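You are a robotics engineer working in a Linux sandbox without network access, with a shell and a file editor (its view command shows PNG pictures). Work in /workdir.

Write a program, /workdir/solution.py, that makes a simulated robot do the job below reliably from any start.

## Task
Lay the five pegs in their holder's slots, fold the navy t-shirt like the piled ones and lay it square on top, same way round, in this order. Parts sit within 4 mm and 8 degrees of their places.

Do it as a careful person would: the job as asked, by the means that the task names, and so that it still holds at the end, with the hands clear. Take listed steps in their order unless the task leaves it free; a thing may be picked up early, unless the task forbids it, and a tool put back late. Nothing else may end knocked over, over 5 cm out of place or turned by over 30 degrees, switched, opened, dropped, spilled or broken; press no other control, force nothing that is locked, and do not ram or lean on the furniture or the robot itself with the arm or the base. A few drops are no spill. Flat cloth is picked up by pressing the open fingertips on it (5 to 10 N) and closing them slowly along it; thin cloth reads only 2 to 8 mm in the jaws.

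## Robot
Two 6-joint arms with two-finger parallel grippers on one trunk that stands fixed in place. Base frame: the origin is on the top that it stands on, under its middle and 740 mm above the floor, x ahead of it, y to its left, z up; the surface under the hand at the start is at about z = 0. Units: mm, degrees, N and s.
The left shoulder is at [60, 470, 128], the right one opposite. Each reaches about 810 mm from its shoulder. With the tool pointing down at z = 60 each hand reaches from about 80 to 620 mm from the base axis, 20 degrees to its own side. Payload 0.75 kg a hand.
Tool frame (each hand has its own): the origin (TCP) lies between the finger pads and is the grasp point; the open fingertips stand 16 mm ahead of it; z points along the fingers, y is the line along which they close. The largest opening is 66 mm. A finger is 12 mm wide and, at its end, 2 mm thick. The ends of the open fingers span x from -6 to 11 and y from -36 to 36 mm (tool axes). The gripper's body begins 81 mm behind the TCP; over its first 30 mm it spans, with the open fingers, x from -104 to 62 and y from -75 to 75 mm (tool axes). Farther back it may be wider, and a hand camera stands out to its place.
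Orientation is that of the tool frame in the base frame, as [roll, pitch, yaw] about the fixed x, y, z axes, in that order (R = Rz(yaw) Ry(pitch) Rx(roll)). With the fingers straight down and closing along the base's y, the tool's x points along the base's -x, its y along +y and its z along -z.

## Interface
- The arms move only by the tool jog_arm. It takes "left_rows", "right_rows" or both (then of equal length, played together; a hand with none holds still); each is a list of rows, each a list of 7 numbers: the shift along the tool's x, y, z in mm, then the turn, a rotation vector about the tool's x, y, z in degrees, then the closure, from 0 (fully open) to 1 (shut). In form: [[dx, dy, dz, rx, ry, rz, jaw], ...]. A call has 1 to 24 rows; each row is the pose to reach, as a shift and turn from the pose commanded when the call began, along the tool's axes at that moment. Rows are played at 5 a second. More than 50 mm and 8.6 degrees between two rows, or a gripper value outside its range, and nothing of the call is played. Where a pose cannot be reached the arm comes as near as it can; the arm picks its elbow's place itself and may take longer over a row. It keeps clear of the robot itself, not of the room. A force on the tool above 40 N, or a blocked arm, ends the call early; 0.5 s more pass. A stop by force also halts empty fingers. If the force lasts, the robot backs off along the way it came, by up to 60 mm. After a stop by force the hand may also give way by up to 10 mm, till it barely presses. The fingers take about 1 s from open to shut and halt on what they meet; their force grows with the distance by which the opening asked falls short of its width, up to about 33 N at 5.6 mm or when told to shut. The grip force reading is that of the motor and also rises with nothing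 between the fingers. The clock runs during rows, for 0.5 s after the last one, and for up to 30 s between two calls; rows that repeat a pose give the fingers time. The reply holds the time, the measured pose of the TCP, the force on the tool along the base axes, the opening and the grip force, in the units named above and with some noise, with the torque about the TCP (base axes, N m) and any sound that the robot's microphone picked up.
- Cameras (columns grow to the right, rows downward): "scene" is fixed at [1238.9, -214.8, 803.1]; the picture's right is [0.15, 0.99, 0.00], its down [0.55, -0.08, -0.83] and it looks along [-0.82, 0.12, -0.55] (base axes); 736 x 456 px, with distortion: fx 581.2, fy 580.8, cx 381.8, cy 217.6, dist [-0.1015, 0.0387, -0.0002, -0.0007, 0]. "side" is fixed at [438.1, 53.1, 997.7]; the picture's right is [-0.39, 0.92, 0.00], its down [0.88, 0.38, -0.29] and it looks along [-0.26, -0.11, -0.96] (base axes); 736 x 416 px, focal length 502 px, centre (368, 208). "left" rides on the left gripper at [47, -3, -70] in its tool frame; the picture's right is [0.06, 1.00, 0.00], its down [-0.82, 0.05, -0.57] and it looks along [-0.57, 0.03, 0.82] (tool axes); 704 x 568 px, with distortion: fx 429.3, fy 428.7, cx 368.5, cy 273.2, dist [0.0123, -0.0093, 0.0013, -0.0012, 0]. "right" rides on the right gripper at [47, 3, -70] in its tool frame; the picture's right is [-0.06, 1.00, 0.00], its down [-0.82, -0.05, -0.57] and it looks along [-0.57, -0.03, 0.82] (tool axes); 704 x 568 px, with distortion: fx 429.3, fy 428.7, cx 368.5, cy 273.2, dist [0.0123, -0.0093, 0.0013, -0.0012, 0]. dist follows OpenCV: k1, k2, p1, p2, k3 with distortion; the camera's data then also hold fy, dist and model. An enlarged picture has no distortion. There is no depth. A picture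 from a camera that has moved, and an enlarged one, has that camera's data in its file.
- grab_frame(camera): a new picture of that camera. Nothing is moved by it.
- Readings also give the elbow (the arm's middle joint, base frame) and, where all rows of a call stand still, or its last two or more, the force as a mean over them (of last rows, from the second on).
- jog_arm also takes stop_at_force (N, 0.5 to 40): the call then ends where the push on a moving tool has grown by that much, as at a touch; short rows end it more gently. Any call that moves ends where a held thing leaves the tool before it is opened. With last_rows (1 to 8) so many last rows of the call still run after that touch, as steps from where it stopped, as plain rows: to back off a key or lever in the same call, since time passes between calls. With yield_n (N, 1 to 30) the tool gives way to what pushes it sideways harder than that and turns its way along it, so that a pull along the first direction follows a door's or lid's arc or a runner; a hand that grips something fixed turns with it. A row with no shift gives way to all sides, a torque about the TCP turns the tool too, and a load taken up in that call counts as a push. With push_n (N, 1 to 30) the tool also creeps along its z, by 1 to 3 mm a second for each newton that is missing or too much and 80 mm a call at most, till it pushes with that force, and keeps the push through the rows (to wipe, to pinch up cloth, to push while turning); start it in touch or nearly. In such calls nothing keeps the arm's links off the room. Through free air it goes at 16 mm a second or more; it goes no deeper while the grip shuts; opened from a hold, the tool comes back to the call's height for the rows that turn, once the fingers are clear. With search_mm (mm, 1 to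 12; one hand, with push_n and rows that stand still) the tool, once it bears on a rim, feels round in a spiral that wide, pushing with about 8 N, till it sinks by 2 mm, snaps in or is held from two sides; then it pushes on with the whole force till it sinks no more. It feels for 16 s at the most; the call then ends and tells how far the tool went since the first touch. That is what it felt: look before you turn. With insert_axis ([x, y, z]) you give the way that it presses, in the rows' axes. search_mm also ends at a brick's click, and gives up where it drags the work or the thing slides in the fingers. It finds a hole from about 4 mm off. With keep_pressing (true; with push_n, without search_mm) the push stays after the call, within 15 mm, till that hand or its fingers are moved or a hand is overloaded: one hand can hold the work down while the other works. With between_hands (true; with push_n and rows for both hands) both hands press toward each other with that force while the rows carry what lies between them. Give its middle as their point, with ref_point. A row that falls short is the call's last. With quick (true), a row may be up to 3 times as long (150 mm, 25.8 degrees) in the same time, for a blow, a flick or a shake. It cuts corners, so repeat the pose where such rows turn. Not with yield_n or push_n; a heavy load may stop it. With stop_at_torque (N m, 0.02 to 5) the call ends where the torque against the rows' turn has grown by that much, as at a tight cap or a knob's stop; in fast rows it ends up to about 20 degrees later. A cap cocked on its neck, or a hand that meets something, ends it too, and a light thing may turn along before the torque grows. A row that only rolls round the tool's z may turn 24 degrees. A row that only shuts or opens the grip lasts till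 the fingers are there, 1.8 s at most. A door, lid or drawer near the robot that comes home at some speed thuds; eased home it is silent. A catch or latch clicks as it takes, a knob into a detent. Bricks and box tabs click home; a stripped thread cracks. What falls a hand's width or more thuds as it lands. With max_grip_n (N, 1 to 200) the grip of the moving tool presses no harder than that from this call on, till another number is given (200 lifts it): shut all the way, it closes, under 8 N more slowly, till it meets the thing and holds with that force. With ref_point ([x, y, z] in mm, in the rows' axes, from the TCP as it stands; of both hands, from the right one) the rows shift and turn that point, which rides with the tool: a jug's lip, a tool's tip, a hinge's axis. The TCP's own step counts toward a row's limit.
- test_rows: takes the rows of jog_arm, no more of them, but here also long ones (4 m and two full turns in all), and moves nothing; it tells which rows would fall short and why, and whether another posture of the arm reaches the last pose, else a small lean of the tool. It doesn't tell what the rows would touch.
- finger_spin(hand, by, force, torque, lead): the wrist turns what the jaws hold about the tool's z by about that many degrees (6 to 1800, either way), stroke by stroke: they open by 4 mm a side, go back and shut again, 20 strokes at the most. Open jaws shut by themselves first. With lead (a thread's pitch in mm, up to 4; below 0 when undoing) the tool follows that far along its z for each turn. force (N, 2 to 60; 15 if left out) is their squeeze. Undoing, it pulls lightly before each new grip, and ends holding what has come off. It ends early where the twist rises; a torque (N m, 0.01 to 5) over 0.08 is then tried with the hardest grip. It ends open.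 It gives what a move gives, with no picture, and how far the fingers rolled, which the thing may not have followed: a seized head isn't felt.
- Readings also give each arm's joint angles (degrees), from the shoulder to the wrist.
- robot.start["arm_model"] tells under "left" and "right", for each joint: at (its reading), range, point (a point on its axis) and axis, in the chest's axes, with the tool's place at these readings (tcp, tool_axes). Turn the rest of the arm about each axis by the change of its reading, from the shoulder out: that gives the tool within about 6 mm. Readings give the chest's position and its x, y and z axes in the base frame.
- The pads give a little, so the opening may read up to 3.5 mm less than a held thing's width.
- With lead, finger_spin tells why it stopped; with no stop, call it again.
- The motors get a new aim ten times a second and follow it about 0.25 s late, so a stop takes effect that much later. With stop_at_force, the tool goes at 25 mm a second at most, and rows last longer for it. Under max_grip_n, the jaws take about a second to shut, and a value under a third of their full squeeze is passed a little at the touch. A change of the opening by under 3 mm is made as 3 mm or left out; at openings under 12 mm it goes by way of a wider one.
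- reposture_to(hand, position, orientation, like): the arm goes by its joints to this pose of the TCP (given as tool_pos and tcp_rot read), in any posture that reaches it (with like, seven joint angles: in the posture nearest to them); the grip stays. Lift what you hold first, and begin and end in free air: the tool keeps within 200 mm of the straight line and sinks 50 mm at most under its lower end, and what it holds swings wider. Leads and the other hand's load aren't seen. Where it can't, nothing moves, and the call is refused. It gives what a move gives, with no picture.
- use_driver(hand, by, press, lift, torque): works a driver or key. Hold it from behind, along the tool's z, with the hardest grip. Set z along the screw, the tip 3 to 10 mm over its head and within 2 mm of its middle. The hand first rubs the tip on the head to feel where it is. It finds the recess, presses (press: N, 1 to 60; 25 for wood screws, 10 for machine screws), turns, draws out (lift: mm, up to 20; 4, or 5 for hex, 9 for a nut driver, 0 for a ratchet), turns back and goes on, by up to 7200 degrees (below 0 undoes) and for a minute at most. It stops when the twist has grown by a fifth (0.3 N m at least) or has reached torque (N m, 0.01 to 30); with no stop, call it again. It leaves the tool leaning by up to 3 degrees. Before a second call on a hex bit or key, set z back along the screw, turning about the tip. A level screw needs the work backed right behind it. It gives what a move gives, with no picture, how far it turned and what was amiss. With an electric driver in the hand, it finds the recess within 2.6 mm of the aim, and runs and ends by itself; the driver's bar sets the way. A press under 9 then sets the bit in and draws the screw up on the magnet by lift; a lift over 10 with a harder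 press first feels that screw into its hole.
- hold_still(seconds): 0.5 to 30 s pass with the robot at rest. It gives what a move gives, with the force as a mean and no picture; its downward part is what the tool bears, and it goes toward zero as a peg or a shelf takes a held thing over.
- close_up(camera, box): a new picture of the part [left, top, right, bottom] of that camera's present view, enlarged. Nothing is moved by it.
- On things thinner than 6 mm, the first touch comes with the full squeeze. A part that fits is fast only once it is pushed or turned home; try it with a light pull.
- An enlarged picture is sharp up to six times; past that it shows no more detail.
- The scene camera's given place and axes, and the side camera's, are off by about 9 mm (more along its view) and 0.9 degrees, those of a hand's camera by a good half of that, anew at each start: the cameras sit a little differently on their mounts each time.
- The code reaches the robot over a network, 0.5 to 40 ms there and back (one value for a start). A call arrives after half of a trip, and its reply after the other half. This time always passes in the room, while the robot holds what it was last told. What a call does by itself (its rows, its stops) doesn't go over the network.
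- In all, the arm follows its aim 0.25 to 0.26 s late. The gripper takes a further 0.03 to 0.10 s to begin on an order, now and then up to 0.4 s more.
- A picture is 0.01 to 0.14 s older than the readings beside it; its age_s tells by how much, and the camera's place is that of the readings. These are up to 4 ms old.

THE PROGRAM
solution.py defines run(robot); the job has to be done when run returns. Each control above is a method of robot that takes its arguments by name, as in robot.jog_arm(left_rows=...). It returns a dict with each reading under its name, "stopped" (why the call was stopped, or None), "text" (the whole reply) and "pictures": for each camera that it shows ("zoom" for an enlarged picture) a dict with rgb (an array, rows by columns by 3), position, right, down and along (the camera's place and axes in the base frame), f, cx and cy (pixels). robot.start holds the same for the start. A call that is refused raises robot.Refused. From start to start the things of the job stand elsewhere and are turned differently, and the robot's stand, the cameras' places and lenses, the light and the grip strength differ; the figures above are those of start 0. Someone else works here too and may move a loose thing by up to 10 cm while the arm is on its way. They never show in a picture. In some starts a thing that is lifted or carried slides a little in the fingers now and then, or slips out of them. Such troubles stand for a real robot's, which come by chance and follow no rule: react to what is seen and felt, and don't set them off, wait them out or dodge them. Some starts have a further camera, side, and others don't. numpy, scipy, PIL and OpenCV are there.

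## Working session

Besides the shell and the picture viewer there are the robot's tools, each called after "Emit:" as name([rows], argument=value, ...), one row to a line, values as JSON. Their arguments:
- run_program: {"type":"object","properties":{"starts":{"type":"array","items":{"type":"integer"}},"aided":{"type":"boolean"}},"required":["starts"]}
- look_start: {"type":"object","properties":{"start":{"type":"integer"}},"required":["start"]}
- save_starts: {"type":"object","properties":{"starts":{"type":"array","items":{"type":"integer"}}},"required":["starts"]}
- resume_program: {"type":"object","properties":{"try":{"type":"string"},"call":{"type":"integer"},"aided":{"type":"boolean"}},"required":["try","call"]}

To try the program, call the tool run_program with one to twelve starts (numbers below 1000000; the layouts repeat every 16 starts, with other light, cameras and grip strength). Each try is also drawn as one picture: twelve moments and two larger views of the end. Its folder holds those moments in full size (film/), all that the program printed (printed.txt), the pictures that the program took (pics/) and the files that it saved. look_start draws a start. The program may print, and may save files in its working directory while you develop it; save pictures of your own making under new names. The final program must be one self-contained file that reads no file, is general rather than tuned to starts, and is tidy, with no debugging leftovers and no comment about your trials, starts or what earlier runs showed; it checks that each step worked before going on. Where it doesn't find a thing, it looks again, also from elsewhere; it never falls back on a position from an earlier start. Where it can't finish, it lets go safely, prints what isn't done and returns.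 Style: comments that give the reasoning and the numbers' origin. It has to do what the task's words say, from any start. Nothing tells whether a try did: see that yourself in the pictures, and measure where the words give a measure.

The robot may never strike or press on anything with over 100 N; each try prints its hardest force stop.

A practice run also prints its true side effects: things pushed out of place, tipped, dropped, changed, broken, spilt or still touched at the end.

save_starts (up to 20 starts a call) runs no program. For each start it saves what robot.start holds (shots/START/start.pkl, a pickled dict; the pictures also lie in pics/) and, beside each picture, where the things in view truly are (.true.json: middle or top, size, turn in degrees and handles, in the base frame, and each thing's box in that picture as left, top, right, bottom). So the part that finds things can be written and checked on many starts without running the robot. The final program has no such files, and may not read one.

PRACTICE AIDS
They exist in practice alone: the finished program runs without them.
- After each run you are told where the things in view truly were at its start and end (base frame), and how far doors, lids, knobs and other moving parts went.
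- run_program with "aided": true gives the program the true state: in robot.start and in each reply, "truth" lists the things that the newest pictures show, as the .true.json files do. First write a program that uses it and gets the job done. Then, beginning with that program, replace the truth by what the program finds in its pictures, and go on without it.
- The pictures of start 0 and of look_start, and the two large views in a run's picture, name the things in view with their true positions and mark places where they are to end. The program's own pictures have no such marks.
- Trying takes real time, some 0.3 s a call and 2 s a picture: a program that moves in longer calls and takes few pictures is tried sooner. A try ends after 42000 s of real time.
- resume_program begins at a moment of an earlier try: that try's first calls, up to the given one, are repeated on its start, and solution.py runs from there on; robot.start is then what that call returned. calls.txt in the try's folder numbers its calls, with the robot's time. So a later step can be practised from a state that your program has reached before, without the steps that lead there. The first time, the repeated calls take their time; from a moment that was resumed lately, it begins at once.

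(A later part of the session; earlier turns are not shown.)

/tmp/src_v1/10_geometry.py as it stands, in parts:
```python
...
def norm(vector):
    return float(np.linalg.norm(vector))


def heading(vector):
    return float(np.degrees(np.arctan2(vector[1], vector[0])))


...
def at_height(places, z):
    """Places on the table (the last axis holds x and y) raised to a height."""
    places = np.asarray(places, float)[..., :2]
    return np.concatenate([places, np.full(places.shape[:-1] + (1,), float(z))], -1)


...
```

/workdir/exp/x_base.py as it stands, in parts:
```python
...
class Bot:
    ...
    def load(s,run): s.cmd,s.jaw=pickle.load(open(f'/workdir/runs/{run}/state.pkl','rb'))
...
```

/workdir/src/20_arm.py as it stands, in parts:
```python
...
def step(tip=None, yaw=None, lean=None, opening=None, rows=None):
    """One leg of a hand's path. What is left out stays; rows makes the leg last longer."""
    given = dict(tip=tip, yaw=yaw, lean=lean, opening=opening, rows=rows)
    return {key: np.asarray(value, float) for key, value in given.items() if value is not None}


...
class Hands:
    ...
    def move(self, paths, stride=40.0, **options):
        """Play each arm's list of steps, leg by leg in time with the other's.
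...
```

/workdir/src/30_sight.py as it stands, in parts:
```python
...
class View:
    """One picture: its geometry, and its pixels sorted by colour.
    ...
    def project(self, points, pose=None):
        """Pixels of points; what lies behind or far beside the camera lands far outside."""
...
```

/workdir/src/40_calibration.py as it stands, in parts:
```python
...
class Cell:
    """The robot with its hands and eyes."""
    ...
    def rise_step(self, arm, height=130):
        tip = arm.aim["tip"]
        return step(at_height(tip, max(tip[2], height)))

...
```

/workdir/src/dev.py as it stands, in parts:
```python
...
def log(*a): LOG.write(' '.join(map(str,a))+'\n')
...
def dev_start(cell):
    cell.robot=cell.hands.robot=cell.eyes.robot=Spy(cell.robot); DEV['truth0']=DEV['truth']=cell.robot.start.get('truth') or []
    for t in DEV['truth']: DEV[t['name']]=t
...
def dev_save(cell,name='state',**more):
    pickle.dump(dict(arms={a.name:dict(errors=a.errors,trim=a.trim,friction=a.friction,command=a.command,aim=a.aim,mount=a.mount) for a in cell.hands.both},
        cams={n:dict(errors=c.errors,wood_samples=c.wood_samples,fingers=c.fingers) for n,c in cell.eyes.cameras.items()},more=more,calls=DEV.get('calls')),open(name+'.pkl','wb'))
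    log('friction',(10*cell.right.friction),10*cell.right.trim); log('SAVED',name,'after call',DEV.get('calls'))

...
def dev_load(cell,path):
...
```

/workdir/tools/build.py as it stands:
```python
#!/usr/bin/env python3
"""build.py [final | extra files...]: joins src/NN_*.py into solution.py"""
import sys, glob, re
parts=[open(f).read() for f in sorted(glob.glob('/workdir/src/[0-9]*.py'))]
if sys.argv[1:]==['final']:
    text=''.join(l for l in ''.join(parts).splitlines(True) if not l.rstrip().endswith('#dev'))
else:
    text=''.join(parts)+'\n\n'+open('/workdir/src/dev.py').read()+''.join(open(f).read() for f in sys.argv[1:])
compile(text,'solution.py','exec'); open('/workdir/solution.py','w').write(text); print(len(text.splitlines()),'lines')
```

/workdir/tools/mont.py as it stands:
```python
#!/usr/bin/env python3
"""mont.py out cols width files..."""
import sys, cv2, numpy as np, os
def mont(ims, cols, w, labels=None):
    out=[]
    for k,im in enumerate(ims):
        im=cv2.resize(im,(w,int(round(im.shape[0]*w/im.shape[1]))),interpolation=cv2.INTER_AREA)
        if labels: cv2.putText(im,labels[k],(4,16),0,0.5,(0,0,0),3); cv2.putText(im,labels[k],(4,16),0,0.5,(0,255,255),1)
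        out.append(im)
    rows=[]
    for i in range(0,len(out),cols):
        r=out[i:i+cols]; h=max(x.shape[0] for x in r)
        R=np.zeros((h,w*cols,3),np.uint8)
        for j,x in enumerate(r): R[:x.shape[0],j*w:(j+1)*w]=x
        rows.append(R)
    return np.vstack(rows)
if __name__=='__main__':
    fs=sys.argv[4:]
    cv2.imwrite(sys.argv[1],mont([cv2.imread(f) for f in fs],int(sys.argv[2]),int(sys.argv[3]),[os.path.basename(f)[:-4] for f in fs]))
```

```bash
cd /workdir && ls exp runs; tail -12 runs/004_start0/solution.py | cut -c1-220; cut -c1-160 runs/004_start0/log.txt | head -30; grep -n "^def tool" -A8 exp/x_base.py
```

```text
exp:
c1.py
e1.py
e2.py
e3.py
m1.py
x_base.py

runs:
002_start13
003_start13
004_start0
004_start10
004_start13
004_start7
005_start0
006_start0
007_start0
008_start0
008_start3
008_start5
008_start8
009_start0
009_start7
010_start0
010_start5
011_start0
011_start1
011_start10
011_start13
011_start14
011_start15
011_start2
011_start3
011_start4
011_start6
011_start7
011_start8
012_start0
012_start1
012_start6
012_start7
013_start13
013_start2
013_start3
013_start4
013_start5
013_start9
    b=Bot(robot)
    s=b.thing('navy t-shirt'); c=np.array(s['centre']); tip=np.array(s['own_corners'][3])
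    d=(c-tip)[:2]; d/=np.linalg.norm(d); g=tip[:2]+22*d
    yaw=np.degrees(np.arctan2(d[1],d[0]))
    h='left' if tip[1]>0 else 'right'; o='right' if h=='left' else 'left'; sg=1 if h=='left' else -1
    b.move(**{h:([g[0],g[1],200],level(h,[*g,200],yaw)),o:([330,-sg*350,280],tool(0))})
    b.snap(h)
    pinch(b,h,g,yaw)
    P=[[c[0],c[1],250],[330,sg*120,500],[330,sg*120,720]]
    b.move(**{h:[(p,radial(h,p,l)) for p,l in zip(P,(20,60,100))],o:([300,-sg*300,250],tool(sg*80,60,sg*80))})
    b.snap('scene',o,'side')
    b.save()
7:def tool(yaw=0,lean=0,toward=0):
8-    """fingers down, turned by yaw, then leaned so that the fingers point toward the compass angle"""
9-    t=np.radians(toward)
10-    return rv(lean*np.array([np.sin(t),-np.cos(t),0]))@rz(yaw)@DOWN
11-LOG=open('log.txt','w',buffering=1)
12-def print(*a): LOG.write(' '.join(map(str,a))+'\n')
13-class Bot:
14-    def __init__(s,robot):
15-        s.robot=robot; s.r=robot.start; s.cmd={}; s.jaw={}; s.n=0; s.t0=time.time(); s.truth=robot.start.get('truth')cut: runs/004_start0/log.txt: No such file or directory
```

```bash
cd /workdir && cat > exp/lc.py <<'EOF'

# ---- cloth experiment helpers
class Fake:
    def __init__(s,robot):
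        s._r=robot; st=dict(robot.start)
        if len(st.get('pictures') or {})<3: st['pictures']=pickle.load(open('/workdir/shots/0/start.pkl','rb'))['pictures']
        s.start=st
    def __getattr__(s,k): return getattr(s._r,k)
def boot(robot,state):
    global cell,hands,L,R
    cell=Cell(Fake(robot)); dev_start(cell); more=dev_load(cell,f'/workdir/runs/{state}.pkl'); hands=cell.hands; L,R=hands.both
    return more
def shirt():
    t=DEV['navy t-shirt']; return np.array(t['own_corners']),np.array(t['neck'])
def snap(*names):
    out=[]
    for n in names:
        try: out.append(cell.robot.grab_frame(camera=n))
        except cell.robot.Refused: pass
    t=DEV.get('navy t-shirt')
    if t: log('  SHIRT',np.array(t['own_corners']).astype(int).tolist(),t['neck'],t['lies_open'],t['top_z'])
def zoom(centre,half=330,z=0):
    v=View(cell.eyes.cameras['scene'],cell.robot.grab_frame(camera='scene')['pictures']['scene'])
    u=v.project([(centre[0]+a*half*.8,centre[1]+b*half,h) for a in(-1,1) for b in(-1,1) for h in(0,z)]); lo=np.maximum(u.min(0),0); hi=np.minimum(u.max(0),v.rgb.shape[1::-1])
    cell.robot.close_up(camera='scene',box=[int(x) for x in(*lo,*hi)])
def mv(paths,**kw):
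    if not hands.move(paths,**kw):
        log('   retry last leg'); hands.move({a:[{k:v for p in P for k,v in p.items() if k!='rows'}] for a,P in paths.items()},**kw)
def pinch(grips,opening=45,press=5,z=0,high=110):
    """grips: {arm:(place,yaw,lean)}"""
    mv({a:[cell.rise_step(a,high),step(at_height(p,high),yaw,lean,opening),step(at_height(p,z+30))] for a,(p,yaw,lean) in grips.items()})
    mv({a:[step(at_height(p,z-press))] for a,(p,yaw,lean) in grips.items()},stride=12)
    mv({a:[step(opening=0,rows=6)] for a in grips})
    log('PINCH',[(a.name,a.width,a.tip) for a in grips])
def save(name): dev_save(cell,name)
def unit(v): v=np.asarray(v,float)[:2]; return v/norm(v)
EOF
cat > exp/e4.py <<'EOF'
def run(robot):
    boot(robot,'012_start0/state'); snap('scene')
    C,neck=shirt(); d=unit(np.array(DEV['navy t-shirt']['centre'])-C[3]); g=C[3,:2]+22*d
    pinch({L:(g,heading(d),(0,0))},high=150)
    mv({L:[step((*g,120)),step((330,150,350),-60),step((330,100,660),-60),step((300,-60,600)),step(rows=3)]})
    snap('scene')
    mv({L:[step((300,0,480)),step((300,180,300),lean=(0,-50)),step((300,380,170),lean=(0,-40))]})
    snap('scene','side'); save('s1')
    C,neck=shirt(); H=C[1]; d=unit(L.tip-H)
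    pinch({R:(H[:2]+20*d,heading(d),(0,0))},opening=50)
    mv({L:[step((350,380,300)),step((430,340,400),-90,(0,-40))],R:[step((350,-100,200)),step((430,-170,400),90,(0,40))]})
    snap('scene')
    mv({L:[step((450,340,330)),step((230,340,80),lean=(0,-30))],R:[step((450,-170,330)),step((230,-170,80),lean=(0,30))]})
    snap('scene','side'); save('s2')
    mv({L:[step(opening=40),step((230,340,200))]})
    C,neck=shirt(); S=C[2]; d=unit(neck-S)
    pinch({L:(S[:2]+20*d,heading(d),(0,0))})
    snap('scene','side'); save('s3')
    mv({L:[step((380,120,250),-90),step((330,250,520),-90,(0,-30))],R:[step((280,-170,250)),step((330,-130,520),90,(0,30))]})
    snap('scene','side'); save('s4')
EOF
python3 tools/build.py exp/lc.py exp/e4.py
```

```text
1458 lines
```

Emit:
resume_program(try="012_start0", call=178, aided=true)

```text
start 0: the program ran to its end; ended at 344 s after 30 calls; force stops 0; side effects: ft tee is still touched; picture: runs/014_start0/film.png
truly, at the start (base frame, mm): peg holder middle [325.0, -342.0, 8.0], turned -177.0 degrees; line peg middle [430.0, 59.0, 8.0], turned 112.0 degrees; line peg middle [368.0, -62.0, 8.0], turned 111.0 degrees; line peg middle [438.0, -167.0, 8.0], turned -122.0 degrees; line peg middle [212.0, 54.0, 8.0], turned -133.0 degrees; line peg middle [240.0, -16.0, 8.0], turned 10.0 degrees; navy t-shirt middle [371.0, 252.0, 26.0], its own corners (two of the hem, then the upper outer ends) [[427.0, 272.0, 6.0], [398.0, 227.0, 2.0], [363.0, 286.0, 1.0], [363.0, 106.0, 7.0]], the middle of its top edge [329.0, 216.0, 2.0], 20% lying open
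truly, at the end (base frame, mm): peg holder middle [322.0, -343.0, 8.0], turned -178.0 degrees; line peg middle [319.0, -274.0, 14.0], turned 1.0 degrees; line peg middle [322.0, -377.0, 14.0], turned 2.0 degrees; line peg middle [324.0, -408.0, 14.0], turned 179.0 degrees; line peg middle [322.0, -309.0, 14.0], turned -178.0 degrees; line peg middle [321.0, -344.0, 14.0], turned 2.0 degrees; navy t-shirt middle [334.0, 27.0, 375.0], its own corners (two of the hem, then the upper outer ends) [[365.0, -73.0, 290.0], [337.0, -130.0, 453.0], [333.0, 256.0, 501.0], [323.0, 16.0, 98.0]], the middle of its top edge [342.0, 209.0, 300.0], 13% lying open
```

```bash
cd /workdir && cat runs/014_start0/log.txt | cut -c1-220 | tail -80 && ls runs/014_start0 runs/014_start0/pics | head -80
```

```text
    pic 179 scene
  SHIRT [[427, 272, 6], [398, 227, 2], [363, 286, 1], [363, 106, 7]] [329.0, 216.0, 2.0] 0.2 80.0
    t=286.2 w=201 #180 n=17 l tip=[364.3 131.   26.4] miss=[ 0.1  3.1 -3.6] F=[ 0.  -0.7  1.1] w=45.5
    t=287.4 w=207 #181 n=3 l tip=[366.3 128.1   2.7] miss=[2.1 0.1 7.7] F=[-2.4  3.2 14.4] w=45.1
    t=290.1 w=236 #182 n=6 l tip=[369.2 127.3   3.2] miss=[ 5.  -0.7  8.2] F=[-0.3  1.1  8. ] w=3.1
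PINCH [('left', 3.1, array([369.2, 127.3,   3.2]))]
    t=295.8 w=317 #183 n=24 l tip=[333.8 149.  341. ] miss=[2.1 0.1 1.9] F=[-1.1  1.6 -3. ] w=2.8
    t=301.1 w=380 #184 n=24 l tip=[303.4 -61.9 597.9] miss=[ 3.4 -1.9 -2.1] F=[-2.8  6.2 -7. ] w=2.8
    t=301.9 w=389 #185 n=1 l tip=[303.4 -61.8 598. ] miss=[ 3.4 -1.8 -2. ] F=[-2.1  5.8 -6.9] w=2.8
    pic 186 scene
  SHIRT [[334, -72, 247], [298, -76, 88], [368, -50, 142], [302, -43, 574]] [295.0, -26.0, 385.0] 0.12 619.0
    t=307.3 w=442 #187 n=24 l tip=[298.3 380.1 168.5] miss=[-1.7  0.1 -1.5] F=[ 0.  -0.8  1.3] w=2.8
    pic 188 scene
    pic 189 side
  SHIRT [[325, 121, 17], [280, -18, 2], [394, 72, 1], [293, 408, 168]] [291.0, 255.0, 2.0] 0.39 185.0
friction [3.  5.5 6.  2.2 2.4 3.3] [ 2.4  2.4 -3.  -0.4  3.5  3.9]
SAVED s1 after call 189
    t=311.8 w=478 #190 n=17 r tip=[279.1   1.1  27.7] miss=[-1.9 -0.9 -2.3] F=[0.5 1.1 1.1] w=49.3
    t=313.0 w=488 #191 n=3 r tip=[279.4   2.9   3. ] miss=[-1.5  0.9  8. ] F=[-1.  -0.9 11.2] w=49.3
    t=315.5 w=520 #192 n=6 r tip=[278.4   5.1   4. ] miss=[-2.5  3.1  9. ] F=[-1.4 -3.7  4. ] w=3.8
PINCH [('right', 3.8, array([278.4,   5.1,   4. ]))]
    t=318.5 w=547 #193 n=12 l tip=[430.7 333.8 398.9] miss=[ 0.7 -6.2 -1.1] F=[-5.2 -4.5 -5.7] w=2.8
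    t=318.5 w=547 #193 n=12 r tip=[ 424.3 -160.9  395. ] miss=[-5.7  9.1 -5. ] F=[-5.8  2.2 -4.6] w=3.8
    pic 194 scene
  SHIRT [[418, -6, 221], [411, -177, 343], [463, -49, 103], [438, 363, 397]] [448.0, 209.0, 196.0] 0.16 417.0
    t=321.3 w=571 #195 n=11 l tip=[229.2 336.5  81. ] miss=[-0.8 -3.5  1. ] F=[ 2.2 -4.  -0.1] w=2.8
    t=321.3 w=571 #195 n=11 r tip=[ 228.7 -163.3   82.1] miss=[-1.3  6.7  2.1] F=[0.5 3.7 0.8] w=3.8
    pic 196 scene
    pic 197 side
  SHIRT [[315, -15, 2], [217, -171, 35], [478, -49, 6], [235, 365, 84]] [366.0, 209.0, 2.0] 0.46 99.0
friction [3.  5.5 6.  2.2 2.4 3.3] [ 2.4  2.4 -3.  -0.4  3.5  3.9]
SAVED s2 after call 197
    t=322.7 w=582 #198 n=4 l tip=[231.7 340.2 200.9] miss=[1.7 0.2 0.9] F=[-0.5 -0.9 -2.3] w=39.9
    t=328.1 w=614 #199 n=24 l tip=[416.8  58.  128.7] miss=[-2.8  3.2 -2.3] F=[-4.9  5.7 -1.6] w=42.7
    t=330.4 w=628 #200 n=9 l tip=[477.3 -32.2  25.5] miss=[-0.  -0.1 -4.5] F=[ 1.4 -1.   0.8] w=45.8
    t=331.7 w=637 #201 n=3 l tip=[481.1 -35.2   5.8] miss=[ 3.8 -3.1 10.8] F=[ 2.6 -4.2 12.2] w=45.8
    t=334.2 w=662 #202 n=6 l tip=[476.5 -37.1   5.4] miss=[-0.8 -5.  10.4] F=[-2.6  2.8  4.6] w=2.1
PINCH [('left', 2.1, array([476.5, -37.1,   5.4]))]
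    pic 203 scene
    pic 204 side
  SHIRT [[326, -36, 2], [219, -179, 30], [492, -48, 9], [220, 146, 26]] [337.0, 188.0, 2.0] 0.45 95.0
friction [3.  5.5 6.  2.2 2.4 3.3] [ 2.4  2.4 -3.  -0.4  3.5  3.9]
SAVED s3 after call 204
    t=339.7 w=708 #205 n=24 l tip=[400.   91.1 192.7] miss=[ 0.5  1.5 -6.3] F=[ 6.2 -6.9  2.6] w=2.1
    t=339.7 w=708 #205 n=24 r tip=[ 269.3 -169.5  215.5] miss=[-0.7  0.5 -0.5] F=[-2.3 -0.6 -1.9] w=3.8
    t=343.5 w=736 #206 n=16 l tip=[329.2 245.  516.9] miss=[-0.8 -5.  -3.1] F=[ 3.7 -5.7  6.5] w=2.1
    t=343.5 w=736 #206 n=16 r tip=[ 327.4 -123.2  514.6] miss=[-2.6  6.8 -5.4] F=[2.8 7.4 5.9] w=3.5
    pic 207 scene
    pic 208 side
  SHIRT [[365, -73, 289], [337, -130, 453], [333, 256, 501], [324, 16, 98]] [343.0, 209.0, 300.0] 0.13 534.0
friction [3.  5.5 6.  2.2 2.4 3.3] [ 2.4  2.4 -3.  -0.4  3.5  3.9]
SAVED s4 after call 208
runs/014_start0:
calls.txt
film
film.png
log.txt
pics
printed.txt
s1.pkl
s2.pkl
s3.pkl
s4.pkl
solution.py

runs/014_start0/pics:
211_scene.json
211_scene.png
219_scene.json
219_scene.png
221_scene.json
221_scene.png
222_side.json
222_side.png
227_scene.json
227_scene.png
229_scene.json
229_scene.png
230_side.json
230_side.png
236_scene.json
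236_scene.png
237_side.json
237_side.png
240_scene.json
240_scene.png
241_side.json
241_side.png
```

```bash
cd /workdir && cat exp/lc.py exp/e4.py && cat tools/pic.py tools/lib.py
```

```text
# ---- cloth experiment helpers
class Fake:
    def __init__(s,robot):
        s._r=robot; st=dict(robot.start)
        if len(st.get('pictures') or {})<3: st['pictures']=pickle.load(open('/workdir/shots/0/start.pkl','rb'))['pictures']
        s.start=st
    def __getattr__(s,k): return getattr(s._r,k)
def boot(robot,state):
    global cell,hands,L,R
    cell=Cell(Fake(robot)); dev_start(cell); more=dev_load(cell,f'/workdir/runs/{state}.pkl'); hands=cell.hands; L,R=hands.both
    return more
def shirt():
    t=DEV['navy t-shirt']; return np.array(t['own_corners']),np.array(t['neck'])
def snap(*names):
    out=[]
    for n in names:
        try: out.append(cell.robot.grab_frame(camera=n))
        except cell.robot.Refused: pass
    t=DEV.get('navy t-shirt')
    if t: log('  SHIRT',np.array(t['own_corners']).astype(int).tolist(),t['neck'],t['lies_open'],t['top_z'])
def zoom(centre,half=330,z=0):
    v=View(cell.eyes.cameras['scene'],cell.robot.grab_frame(camera='scene')['pictures']['scene'])
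    u=v.project([(centre[0]+a*half*.8,centre[1]+b*half,h) for a in(-1,1) for b in(-1,1) for h in(0,z)]); lo=np.maximum(u.min(0),0); hi=np.minimum(u.max(0),v.rgb.shape[1::-1])
    cell.robot.close_up(camera='scene',box=[int(x) for x in(*lo,*hi)])
def mv(paths,**kw):
    if not hands.move(paths,**kw):
        log('   retry last leg'); hands.move({a:[{k:v for p in P for k,v in p.items() if k!='rows'}] for a,P in paths.items()},**kw)
def pinch(grips,opening=45,press=5,z=0,high=110):
    """grips: {arm:(place,yaw,lean)}"""
    mv({a:[cell.rise_step(a,high),step(at_height(p,high),yaw,lean,opening),step(at_height(p,z+30))] for a,(p,yaw,lean) in grips.items()})
    mv({a:[step(at_height(p,z-press))] for a,(p,yaw,lean) in grips.items()},stride=12)
    mv({a:[step(opening=0,rows=6)] for a in grips})
    log('PINCH',[(a.name,a.width,a.tip) for a in grips])
def save(name): dev_save(cell,name)
def unit(v): v=np.asarray(v,float)[:2]; return v/norm(v)
def run(robot):
    boot(robot,'012_start0/state'); snap('scene')
    C,neck=shirt(); d=unit(np.array(DEV['navy t-shirt']['centre'])-C[3]); g=C[3,:2]+22*d
    pinch({L:(g,heading(d),(0,0))},high=150)
    mv({L:[step((*g,120)),step((330,150,350),-60),step((330,100,660),-60),step((300,-60,600)),step(rows=3)]})
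    snap('scene')
    mv({L:[step((300,0,480)),step((300,180,300),lean=(0,-50)),step((300,380,170),lean=(0,-40))]})
    snap('scene','side'); save('s1')
    C,neck=shirt(); H=C[1]; d=unit(L.tip-H)
    pinch({R:(H[:2]+20*d,heading(d),(0,0))},opening=50)
    mv({L:[step((350,380,300)),step((430,340,400),-90,(0,-40))],R:[step((350,-100,200)),step((430,-170,400),90,(0,40))]})
    snap('scene')
    mv({L:[step((450,340,330)),step((230,340,80),lean=(0,-30))],R:[step((450,-170,330)),step((230,-170,80),lean=(0,30))]})
    snap('scene','side'); save('s2')
    mv({L:[step(opening=40),step((230,340,200))]})
    C,neck=shirt(); S=C[2]; d=unit(neck-S)
    pinch({L:(S[:2]+20*d,heading(d),(0,0))})
    snap('scene','side'); save('s3')
    mv({L:[step((380,120,250),-90),step((330,250,520),-90,(0,-30))],R:[step((280,-170,250)),step((330,-130,520),90,(0,30))]})
    snap('scene','side'); save('s4')
#!/usr/bin/env python3
"""pic.py run cols width call... : montage of the pictures taken at these call numbers (a-b ranges allowed)"""
import sys, glob, re, cv2
sys.path.insert(0,'/workdir/tools')
from mont import mont
def pics(run):
    d=f'/workdir/runs/{run}'
    calls=[int(l.split()[1]) for l in open(d+'/log.txt') if l.strip().startswith('pic ')]
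    fs=[f for f in sorted(glob.glob(d+'/pics/*.png'),key=lambda f:int(f.split('/')[-1].split('_')[0])) if not f.split('/')[-1].startswith('000')]
    return dict(zip(calls,fs[-len(calls):] if len(fs)>len(calls) else fs))
if __name__=='__main__':
    P=pics(sys.argv[1]); want=[]
    for a in sys.argv[4:]:
        lo,_,hi=a.partition('-'); want+=[c for c in P if int(lo)<=c<=int(hi or lo)]
    cv2.imwrite('/workdir/v/m.png',mont([cv2.imread(P[c]) for c in want],int(sys.argv[2]),int(sys.argv[3]),[str(c) for c in want])); print(want)
import sys, glob, pickle, json, time, os
sys.path.insert(0,'/workdir/tools')
from mont import mont
exec(''.join(open(f).read() for f in sorted(glob.glob('/workdir/src/[0-8]*.py'))))
np.set_printoptions(precision=1,suppress=True,linewidth=200)
log=print
class Run:
    def __init__(s,d,state='state'):
        s.d=f'/workdir/runs/{d}'; s.st=pickle.load(open(f'{s.d}/{state}.pkl' if '/' not in state else f'/workdir/runs/{state}.pkl','rb')); start=pickle.load(open('/workdir/shots/0/start.pkl','rb')); s.cams={}
        for n,c in s.st['cams'].items():
            arm=None
            if n!='scene': arm=Arm(n,start); arm.__dict__.update(s.st['arms'][n])
            cam=s.cams[n]=Camera(n,arm); cam.errors[:]=c['errors']; cam.wood_samples=c['wood_samples']; cam.fingers=c['fingers']
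    def files(s,cam=''): return sorted(glob.glob(f'{s.d}/pics/*{cam}.png'))
    def view(s,n):
        f=n if isinstance(n,str) else glob.glob(f'{s.d}/pics/{n:03d}_*.png')[0]
        p=json.load(open(f[:-4]+'.json')); p['rgb']=cv2.imread(f)[...,::-1].copy(); return View(s.cams[os.path.basename(f)[:-4].split('_')[1]],p)
def rectify(v,pose,z,half=(60,100),res=6):
    g=np.stack(np.meshgrid(np.arange(-half[1],half[1],1/res),np.arange(-half[0],half[0],1/res)),-1)[...,::-1]
    return v.sample(v.rgb[...,::-1],carry(pose,at_height(g,z))).clip(0,255).astype('u1')
```

```bash
cd /workdir && cat src/10_geometry.py src/20_arm.py
```

```text
"""Lay five pegs in their holder, fold the navy t-shirt and lay it on the pile.

Lengths are in mm and angles in degrees, in the base frame unless said otherwise.
A pose is a 4 x 4 matrix. The table top is z = 0.
"""
import itertools
from functools import cached_property

import cv2
import numpy as np
from scipy.ndimage import map_coordinates
from scipy.optimize import least_squares
from scipy.spatial.transform import Rotation


class Setback(Exception):
    """A step did not work out. The caller looks again and starts the step anew."""


# ------------------------------------------------------------------ geometry

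def frame(position=(0, 0, 0), turn=(0, 0, 0)):
    """The pose with this origin and this rotation vector."""
    pose = np.eye(4)
    pose[:3, :3] = cv2.Rodrigues(np.radians(np.asarray(turn, float)))[0]
    pose[:3, 3] = position
    return pose


def flat(place, yaw, z=0.0):
    """The pose of a thing that lies level."""
    return frame((place[0], place[1], z), (0, 0, yaw))


def nudged(pose, change):
    """The pose shifted and turned along its own axes (three numbers each)."""
    return pose @ frame(change[:3], change[3:6])


def inverse(pose):
    return np.linalg.inv(pose)


def carry(pose, points):
    """Points given in a pose's own axes, as seen from outside it."""
    return np.asarray(points, float) @ pose[:3, :3].T + pose[:3, 3]


def turn_of(pose):
    return np.degrees(cv2.Rodrigues(np.ascontiguousarray(pose[:3, :3]))[0].ravel())


def norm(vector):
    return float(np.linalg.norm(vector))


def heading(vector):
    return float(np.degrees(np.arctan2(vector[1], vector[0])))


def toward(angle):
    """The level unit vector with this heading."""
    return np.array([np.cos(np.radians(angle)), np.sin(np.radians(angle))])


def yaw_of(pose):
    return heading(pose[:2, 0])


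def wrap(angle, period=360):
    return (angle + period / 2) % period - period / 2


def at_height(places, z):
    """Places on the table (the last axis holds x and y) raised to a height."""
    places = np.asarray(places, float)[..., :2]
    return np.concatenate([places, np.full(places.shape[:-1] + (1,), float(z))], -1)


def meeting_point(starts, throughs):
    """The point nearest to all the lines, each from a start through a point."""
    ways = [(through - start) / norm(through - start) for start, through in zip(starts, throughs)]
    across = [np.eye(3) - np.outer(way, way) for way in ways]
    return np.linalg.solve(sum(across), sum(part @ start for part, start in zip(across, starts)))


# ---------------------------------------------------------------------- arms

# From robot.start["arm_model"]: with all joints at zero an arm stands straight up.
SHOULDERS = {"left": np.array([60.0, 470, 128]), "right": np.array([60.0, -470, 128])}
UPPER_ARM, FOREARM, HAND = 305.9, 300.0, 199.7
JOINT_AXES = np.eye(3)[[2, 1, 1, 2, 1, 2]]
LINKS = (0, 0, UPPER_ARM, FOREARM, 0, 0)
# The joints' ranges less some 5 degrees; the elbow stays 18 degrees short of straight.
JOINT_LOW = np.array([-170, -85, 18, -170, -100, -170])
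JOINT_HIGH = np.array([170, 77, 160, 170, 121, 170])
# Rough masses (kg) and their centres on the upper arm, the forearm and the hand.
MASSES = ((1, 0.8, (0, 0, 153)), (2, 0.8, (0, 0, 150)), (5, 0.9, (-15, 0, 70)))
# The soft joints rest this far below their command per N m of that weight,
# and friction keeps them this far behind it (degrees, from command less reading).
DROOP = np.array([0, 0.12, 0.16, 0.5, 0.5, 0])
FRICTION = np.array([0.3, 0.55, 0.6, 0.22, 0.24, 0.33])

TIP = np.array([3.3, 0, 16])  # between the fingertips, in the tool frame
FULL_OPENING = 66.0
FINGERS_DOWN = frame(turn=(0, 180, 0))


def joint_frames(joints):
    """Each joint's pose about the shoulder."""
    steps = (frame((0, 0, link), axis * angle)
             for link, axis, angle in zip(LINKS, JOINT_AXES, joints))
    return list(itertools.accumulate(steps, np.matmul))


def weight_torques(joints):
    """What the arm's own weight puts on each joint, in N m."""
    frames = np.array(joint_frames(joints))
    axes = np.einsum("jab,jb->ja", frames[:, :3, :3], JOINT_AXES)
    torques = np.zeros(6)
    for link, mass, centre in MASSES:
        lever = carry(frames[link], centre) - frames[:, :3, 3]
        moment = 9.8e-3 * mass * (lever[:, 0] * axes[:, 1] - lever[:, 1] * axes[:, 0])
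        torques[:link + 1] += moment[:link + 1]
    return torques


def tool_pose(tip, yaw, lean):
    """Fingers down with the camera behind them as seen along yaw, then leaned.

    lean is a level vector: the way the fingers point, as long as the angle.
    """
    return (frame(tip, (lean[1], -lean[0], 0)) @ frame(turn=(0, 0, yaw))
            @ FINGERS_DOWN @ frame(-TIP))


class Arm:
    """One arm: its kinematics, the errors of its readings and where it was sent."""

    # The errors of the readings, with their likely sizes: the joints' zeros, the
    # joints' give per N m, the place of the shoulder, and the camera's mount.
    ERROR_SIZES = np.array([1.5, 1.5, 1.5, 3, 3, 3] + [0.001, 0.15, 0.2, 1, 1.5, 0.001]
                           + [3, 3, 1.5] + [5, 5, 5, 0.4, 0.4, 0.4])

    def __init__(self, name, start):
        self.name = name
        self.side = 1 if name == "left" else -1
        self.shoulder = SHOULDERS[name]
        self.errors = np.zeros(len(self.ERROR_SIZES))
        self.joints = np.zeros(6)
        # What is added to the joints' commands: always, and in the way that each is going.
        self.trim, self.friction, self.going = np.zeros(6), FRICTION.copy(), np.zeros(6)
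        self.take(start)
        self.mount = inverse(self.read) @ picture_pose(start["pictures"][name])
        self.command = self.read
        self.aim = dict(tip=self.tip, yaw=0.0, lean=np.zeros(2), opening=FULL_OPENING)

    def take(self, reply):
        """Keep this arm's readings from a reply."""
        self.read = frame(reply[self.name + "_tool_pos"])
        self.read[:3, :3] = Rotation.from_euler(
            "xyz", reply[self.name + "_tcp_rot"], degrees=True).as_matrix()
        self.joints = self.joints_for(self.read)
        self.width = reply[self.name + "_grip_width"]
        self.force = np.array(reply[self.name + "_ft_force"], float)

    def forward(self, joints):
        return frame(self.shoulder) @ joint_frames(joints)[-1] @ frame((0, 0, HAND))

    def joints_for(self, pose):
        """Inverse kinematics, elbow up. Beyond its reach the elbow comes out straight."""
        wrist = pose[:3, 3] - HAND * pose[:3, 2] - self.shoulder
        cosine = (wrist @ wrist - UPPER_ARM ** 2 - FOREARM ** 2) / (2 * UPPER_ARM * FOREARM)
        elbow = np.degrees(np.arccos(np.clip(cosine, -1, 1)))
        waist = heading(wrist)
        pitch = (heading((wrist[2], norm(wrist[:2])))
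                 - heading(FOREARM * toward(elbow) + (UPPER_ARM, 0)))
        rest = inverse(frame(turn=(0, 0, waist)) @ frame(turn=(0, pitch + elbow, 0))) @ pose
        twist, bend = heading(rest[:2, 2]), np.degrees(np.arccos(np.clip(rest[2, 2], -1, 1)))
        roll = heading((-rest[2, 0], rest[2, 1]))
        if abs(twist) > 120:  # the same pose with the wrist bent upward
            twist, bend, roll = wrap(twist + 180), -bend, wrap(roll + 180)
        return np.array([waist, pitch, elbow, twist, bend, roll])

    def true_pose(self, joints, torques, errors):
        """Where the tool really is at these readings."""
        return frame(errors[12:15]) @ self.forward(joints + errors[:6] + errors[6:12] * torques)

    def readings_for(self, pose):
        """The readings at which the tool really has this pose."""
        joints = self.joints_for(frame(-self.errors[12:15]) @ pose)
        return joints - self.errors[:6] - self.errors[6:12] * weight_torques(joints)

    @property
    def pose(self):
        return self.true_pose(self.joints, weight_torques(self.joints), self.errors)

    @property
    def tip(self):
        return carry(self.pose, TIP)

    def bearing(self, place):
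        return heading(np.asarray(place)[:2] - self.shoulder[:2])

    def reaches(self, pose):
        joints = self.joints_for(pose)
        read = joints - self.errors[:6]
        return joints[2] > JOINT_LOW[2] and all((JOINT_LOW - 3 < read) & (read < JOINT_HIGH))

    def lean_needed(self, tip, yaw, lean=(0, 0)):
        """The lean, with as much added away from the shoulder as the reach asks for."""
        outward = toward(self.bearing(tip))
        for extra in range(125):
            leaned = np.asarray(lean, float) + extra * outward
            joints = self.joints_for(tool_pose(tip, yaw, leaned))
            if (joints[2] > JOINT_LOW[2] and joints[1] < JOINT_HIGH[1]
                    and joints[4] - self.errors[4] < JOINT_HIGH[4]):
                return leaned
        raise Setback(f"the {self.name} hand cannot reach {np.round(tip)}")

    def pose_for(self, aim):
        return tool_pose(aim["tip"], aim["yaw"],
                         self.lean_needed(aim["tip"], aim["yaw"], aim["lean"]))

    def commands_for(self, aims):
        """Poses to command so that the tool follows the aims despite droop and friction."""
        before, poses = self.joints, []
        for aim in aims:
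            joints = self.readings_for(self.pose_for(aim))
            self.going = np.tanh(wrap(joints - before) / 0.15)
            poses.append(self.forward(joints + self.friction * self.going + self.trim
                                      - DROOP * weight_torques(joints)))
            before = joints
        return poses

    def miss(self):
        """How far the readings put the fingertips from their aim."""
        return self.tip - self.aim["tip"]


def step(tip=None, yaw=None, lean=None, opening=None, rows=None):
    """One leg of a hand's path. What is left out stays; rows makes the leg last longer."""
    given = dict(tip=tip, yaw=yaw, lean=lean, opening=opening, rows=rows)
    return {key: np.asarray(value, float) for key, value in given.items() if value is not None}


def step_to(tool):
    """The step that gives the tool this pose."""
    tilt = np.degrees(np.arccos(np.clip(-tool[2, 2], -1, 1)))
    lean = tilt * toward(heading(tool[:2, 2]))
    upright = frame(turn=(-lean[1], lean[0], 0)) @ tool
    return step(carry(tool, TIP), yaw_of(upright) + 180, lean)


class Hands:
    """Moves one arm or both along paths of the fingertips."""

    # jog_arm allows 24 rows, and 50 mm and 8.6 degrees from one row to the next.
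    ROWS, SHIFT, TURN = 24, 49.0, 8.4

    def __init__(self, robot):
        self.robot = robot
        self.left, self.right = Arm("left", robot.start), Arm("right", robot.start)
        self.both = (self.left, self.right)

    def take(self, reply):
        for arm in self.both:
            arm.take(reply)
        self.clock = reply["clock"]  #dev

    def other(self, arm):
        return self.right if arm is self.left else self.left

    def anchor(self, arm):
        """Rows count from a command that no reading tells; reposture_to makes it known."""
        pose = arm.commands_for([arm.aim])[0]
        angles = Rotation.from_matrix(pose[:3, :3]).as_euler("xyz", degrees=True)
        now = self.robot.hold_still(seconds=0.5)[arm.name + "_joint angles"]
        try:
            self.take(self.robot.reposture_to(hand=arm.name, position=pose[:3, 3].tolist(),
                                              orientation=angles.tolist(), like=list(now)))
            arm.command = pose
        except self.robot.Refused:
            log("anchor refused")  #dev
            pass

    def move(self, paths, stride=40.0, **options):
        """Play each arm's list of steps, leg by leg in time with the other's.

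        stride is the fingertips' way per row, at five rows a second.
        Returns False if the robot ended the move early.
        """
        aims = self._sample(paths, stride)
        poses = {arm: arm.commands_for(aims[arm]) for arm in paths}
        rows = list(self._within_limits(aims, poses))
        for first in range(0, len(rows), self.ROWS):
            if not self._play(rows[first:first + self.ROWS], options):
                return False
        return True

    def go(self, arm, *steps, **options):
        return self.move({arm: steps}, **options)

    def settle(self, arm, tolerance, tries=4, axes=None):
        """Work off what friction and droop have left. Only for a tool in free air.

        With axes the tolerance holds along them, and three times as much otherwise.
        """
        for _ in range(tries):
            miss = arm.miss()
            if max(norm(miss) / 3, norm(miss if axes is None else axes @ miss)) < tolerance:
                break
            left_over = wrap(arm.readings_for(arm.pose_for(arm.aim)) - arm.joints)
            arm.trim = np.clip(arm.trim + 0.3 * left_over, -1.2, 1.2)
            arm.friction = np.clip(arm.friction + 0.3 * left_over * arm.going, 0, 2 * FRICTION)
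            self.go(arm, step())

    def _sample(self, paths, stride):
        aims = {arm: [arm.aim] for arm in paths}
        for legs in itertools.zip_longest(*paths.values(), fillvalue={}):
            ends, count = {}, 1
            for arm, leg in zip(paths, legs):
                start = aims[arm][-1]
                end = ends[arm] = {key: leg.get(key, start[key]) for key in start}
                # The wrist rolls half a turn to either side of the arm's own bearing.
                bearing = arm.bearing(end["tip"])
                end["yaw"] = bearing + wrap(end["yaw"] - bearing)
                swing = np.hypot(end["yaw"] - start["yaw"], norm(end["lean"] - start["lean"]))
                count = max(count, norm(end["tip"] - start["tip"]) / stride, swing / 7.2,
                            leg.get("rows", 1))
            count = int(np.ceil(count))
            for arm, end in ends.items():
                start = aims[arm][-1]
                aims[arm] += [{key: start[key] + (end[key] - start[key]) * row / count
                               for key in start} for row in range(1, count + 1)]
        return {arm: path[1:] for arm, path in aims.items()}

    def _within_limits(self, aims, poses):
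        """Yield rows as {arm: (pose, aim)}, split where one would be too long."""
        last = {arm: arm.command for arm in aims}
        for row in range(len(next(iter(aims.values())))):
            changes = {}
            for arm in aims:
                change = inverse(last[arm]) @ poses[arm][row]
                changes[arm] = np.r_[change[:3, 3], turn_of(change)]
            parts = 1 + int(max(max(norm(change[:3]) / self.SHIFT, norm(change[3:]) / self.TURN)
                                for change in changes.values()))
            for part in range(1, parts + 1):
                yield {arm: (nudged(last[arm], changes[arm] * part / parts), aims[arm][row])
                       for arm in aims}
            last = {arm: poses[arm][row] for arm in aims}

    def _play(self, rows, options):
        arguments = {}
        for arm in rows[0]:
            changes = [(inverse(arm.command) @ row[arm][0], row[arm][1]) for row in rows]
            arguments[arm.name + "_rows"] = [
                [*change[:3, 3].tolist(), *turn_of(change).tolist(),
                 float(np.clip(1 - aim["opening"] / FULL_OPENING, 0, 1))]
                for change, aim in changes]
        reply = self.robot.jog_arm(**arguments, **options)
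        self.take(reply)
        for arm in rows[0]:
            arm.command, arm.aim = rows[-1][arm]
            log_move(arm, reply, len(rows))  #dev
            # After a stop or a shortfall the robot counts on from where the tool is.
            if reply["stopped"] or f"{arm.name} hand out of reach" in reply["text"]:
                arm.command = arm.forward(arm.joints)
            if reply["stopped"]:
                nearest = min((row[arm][1] for row in rows),
                              key=lambda aim: norm(aim["tip"] - arm.tip))
                arm.aim = dict(nearest, tip=arm.tip)
        return not reply["stopped"]
```

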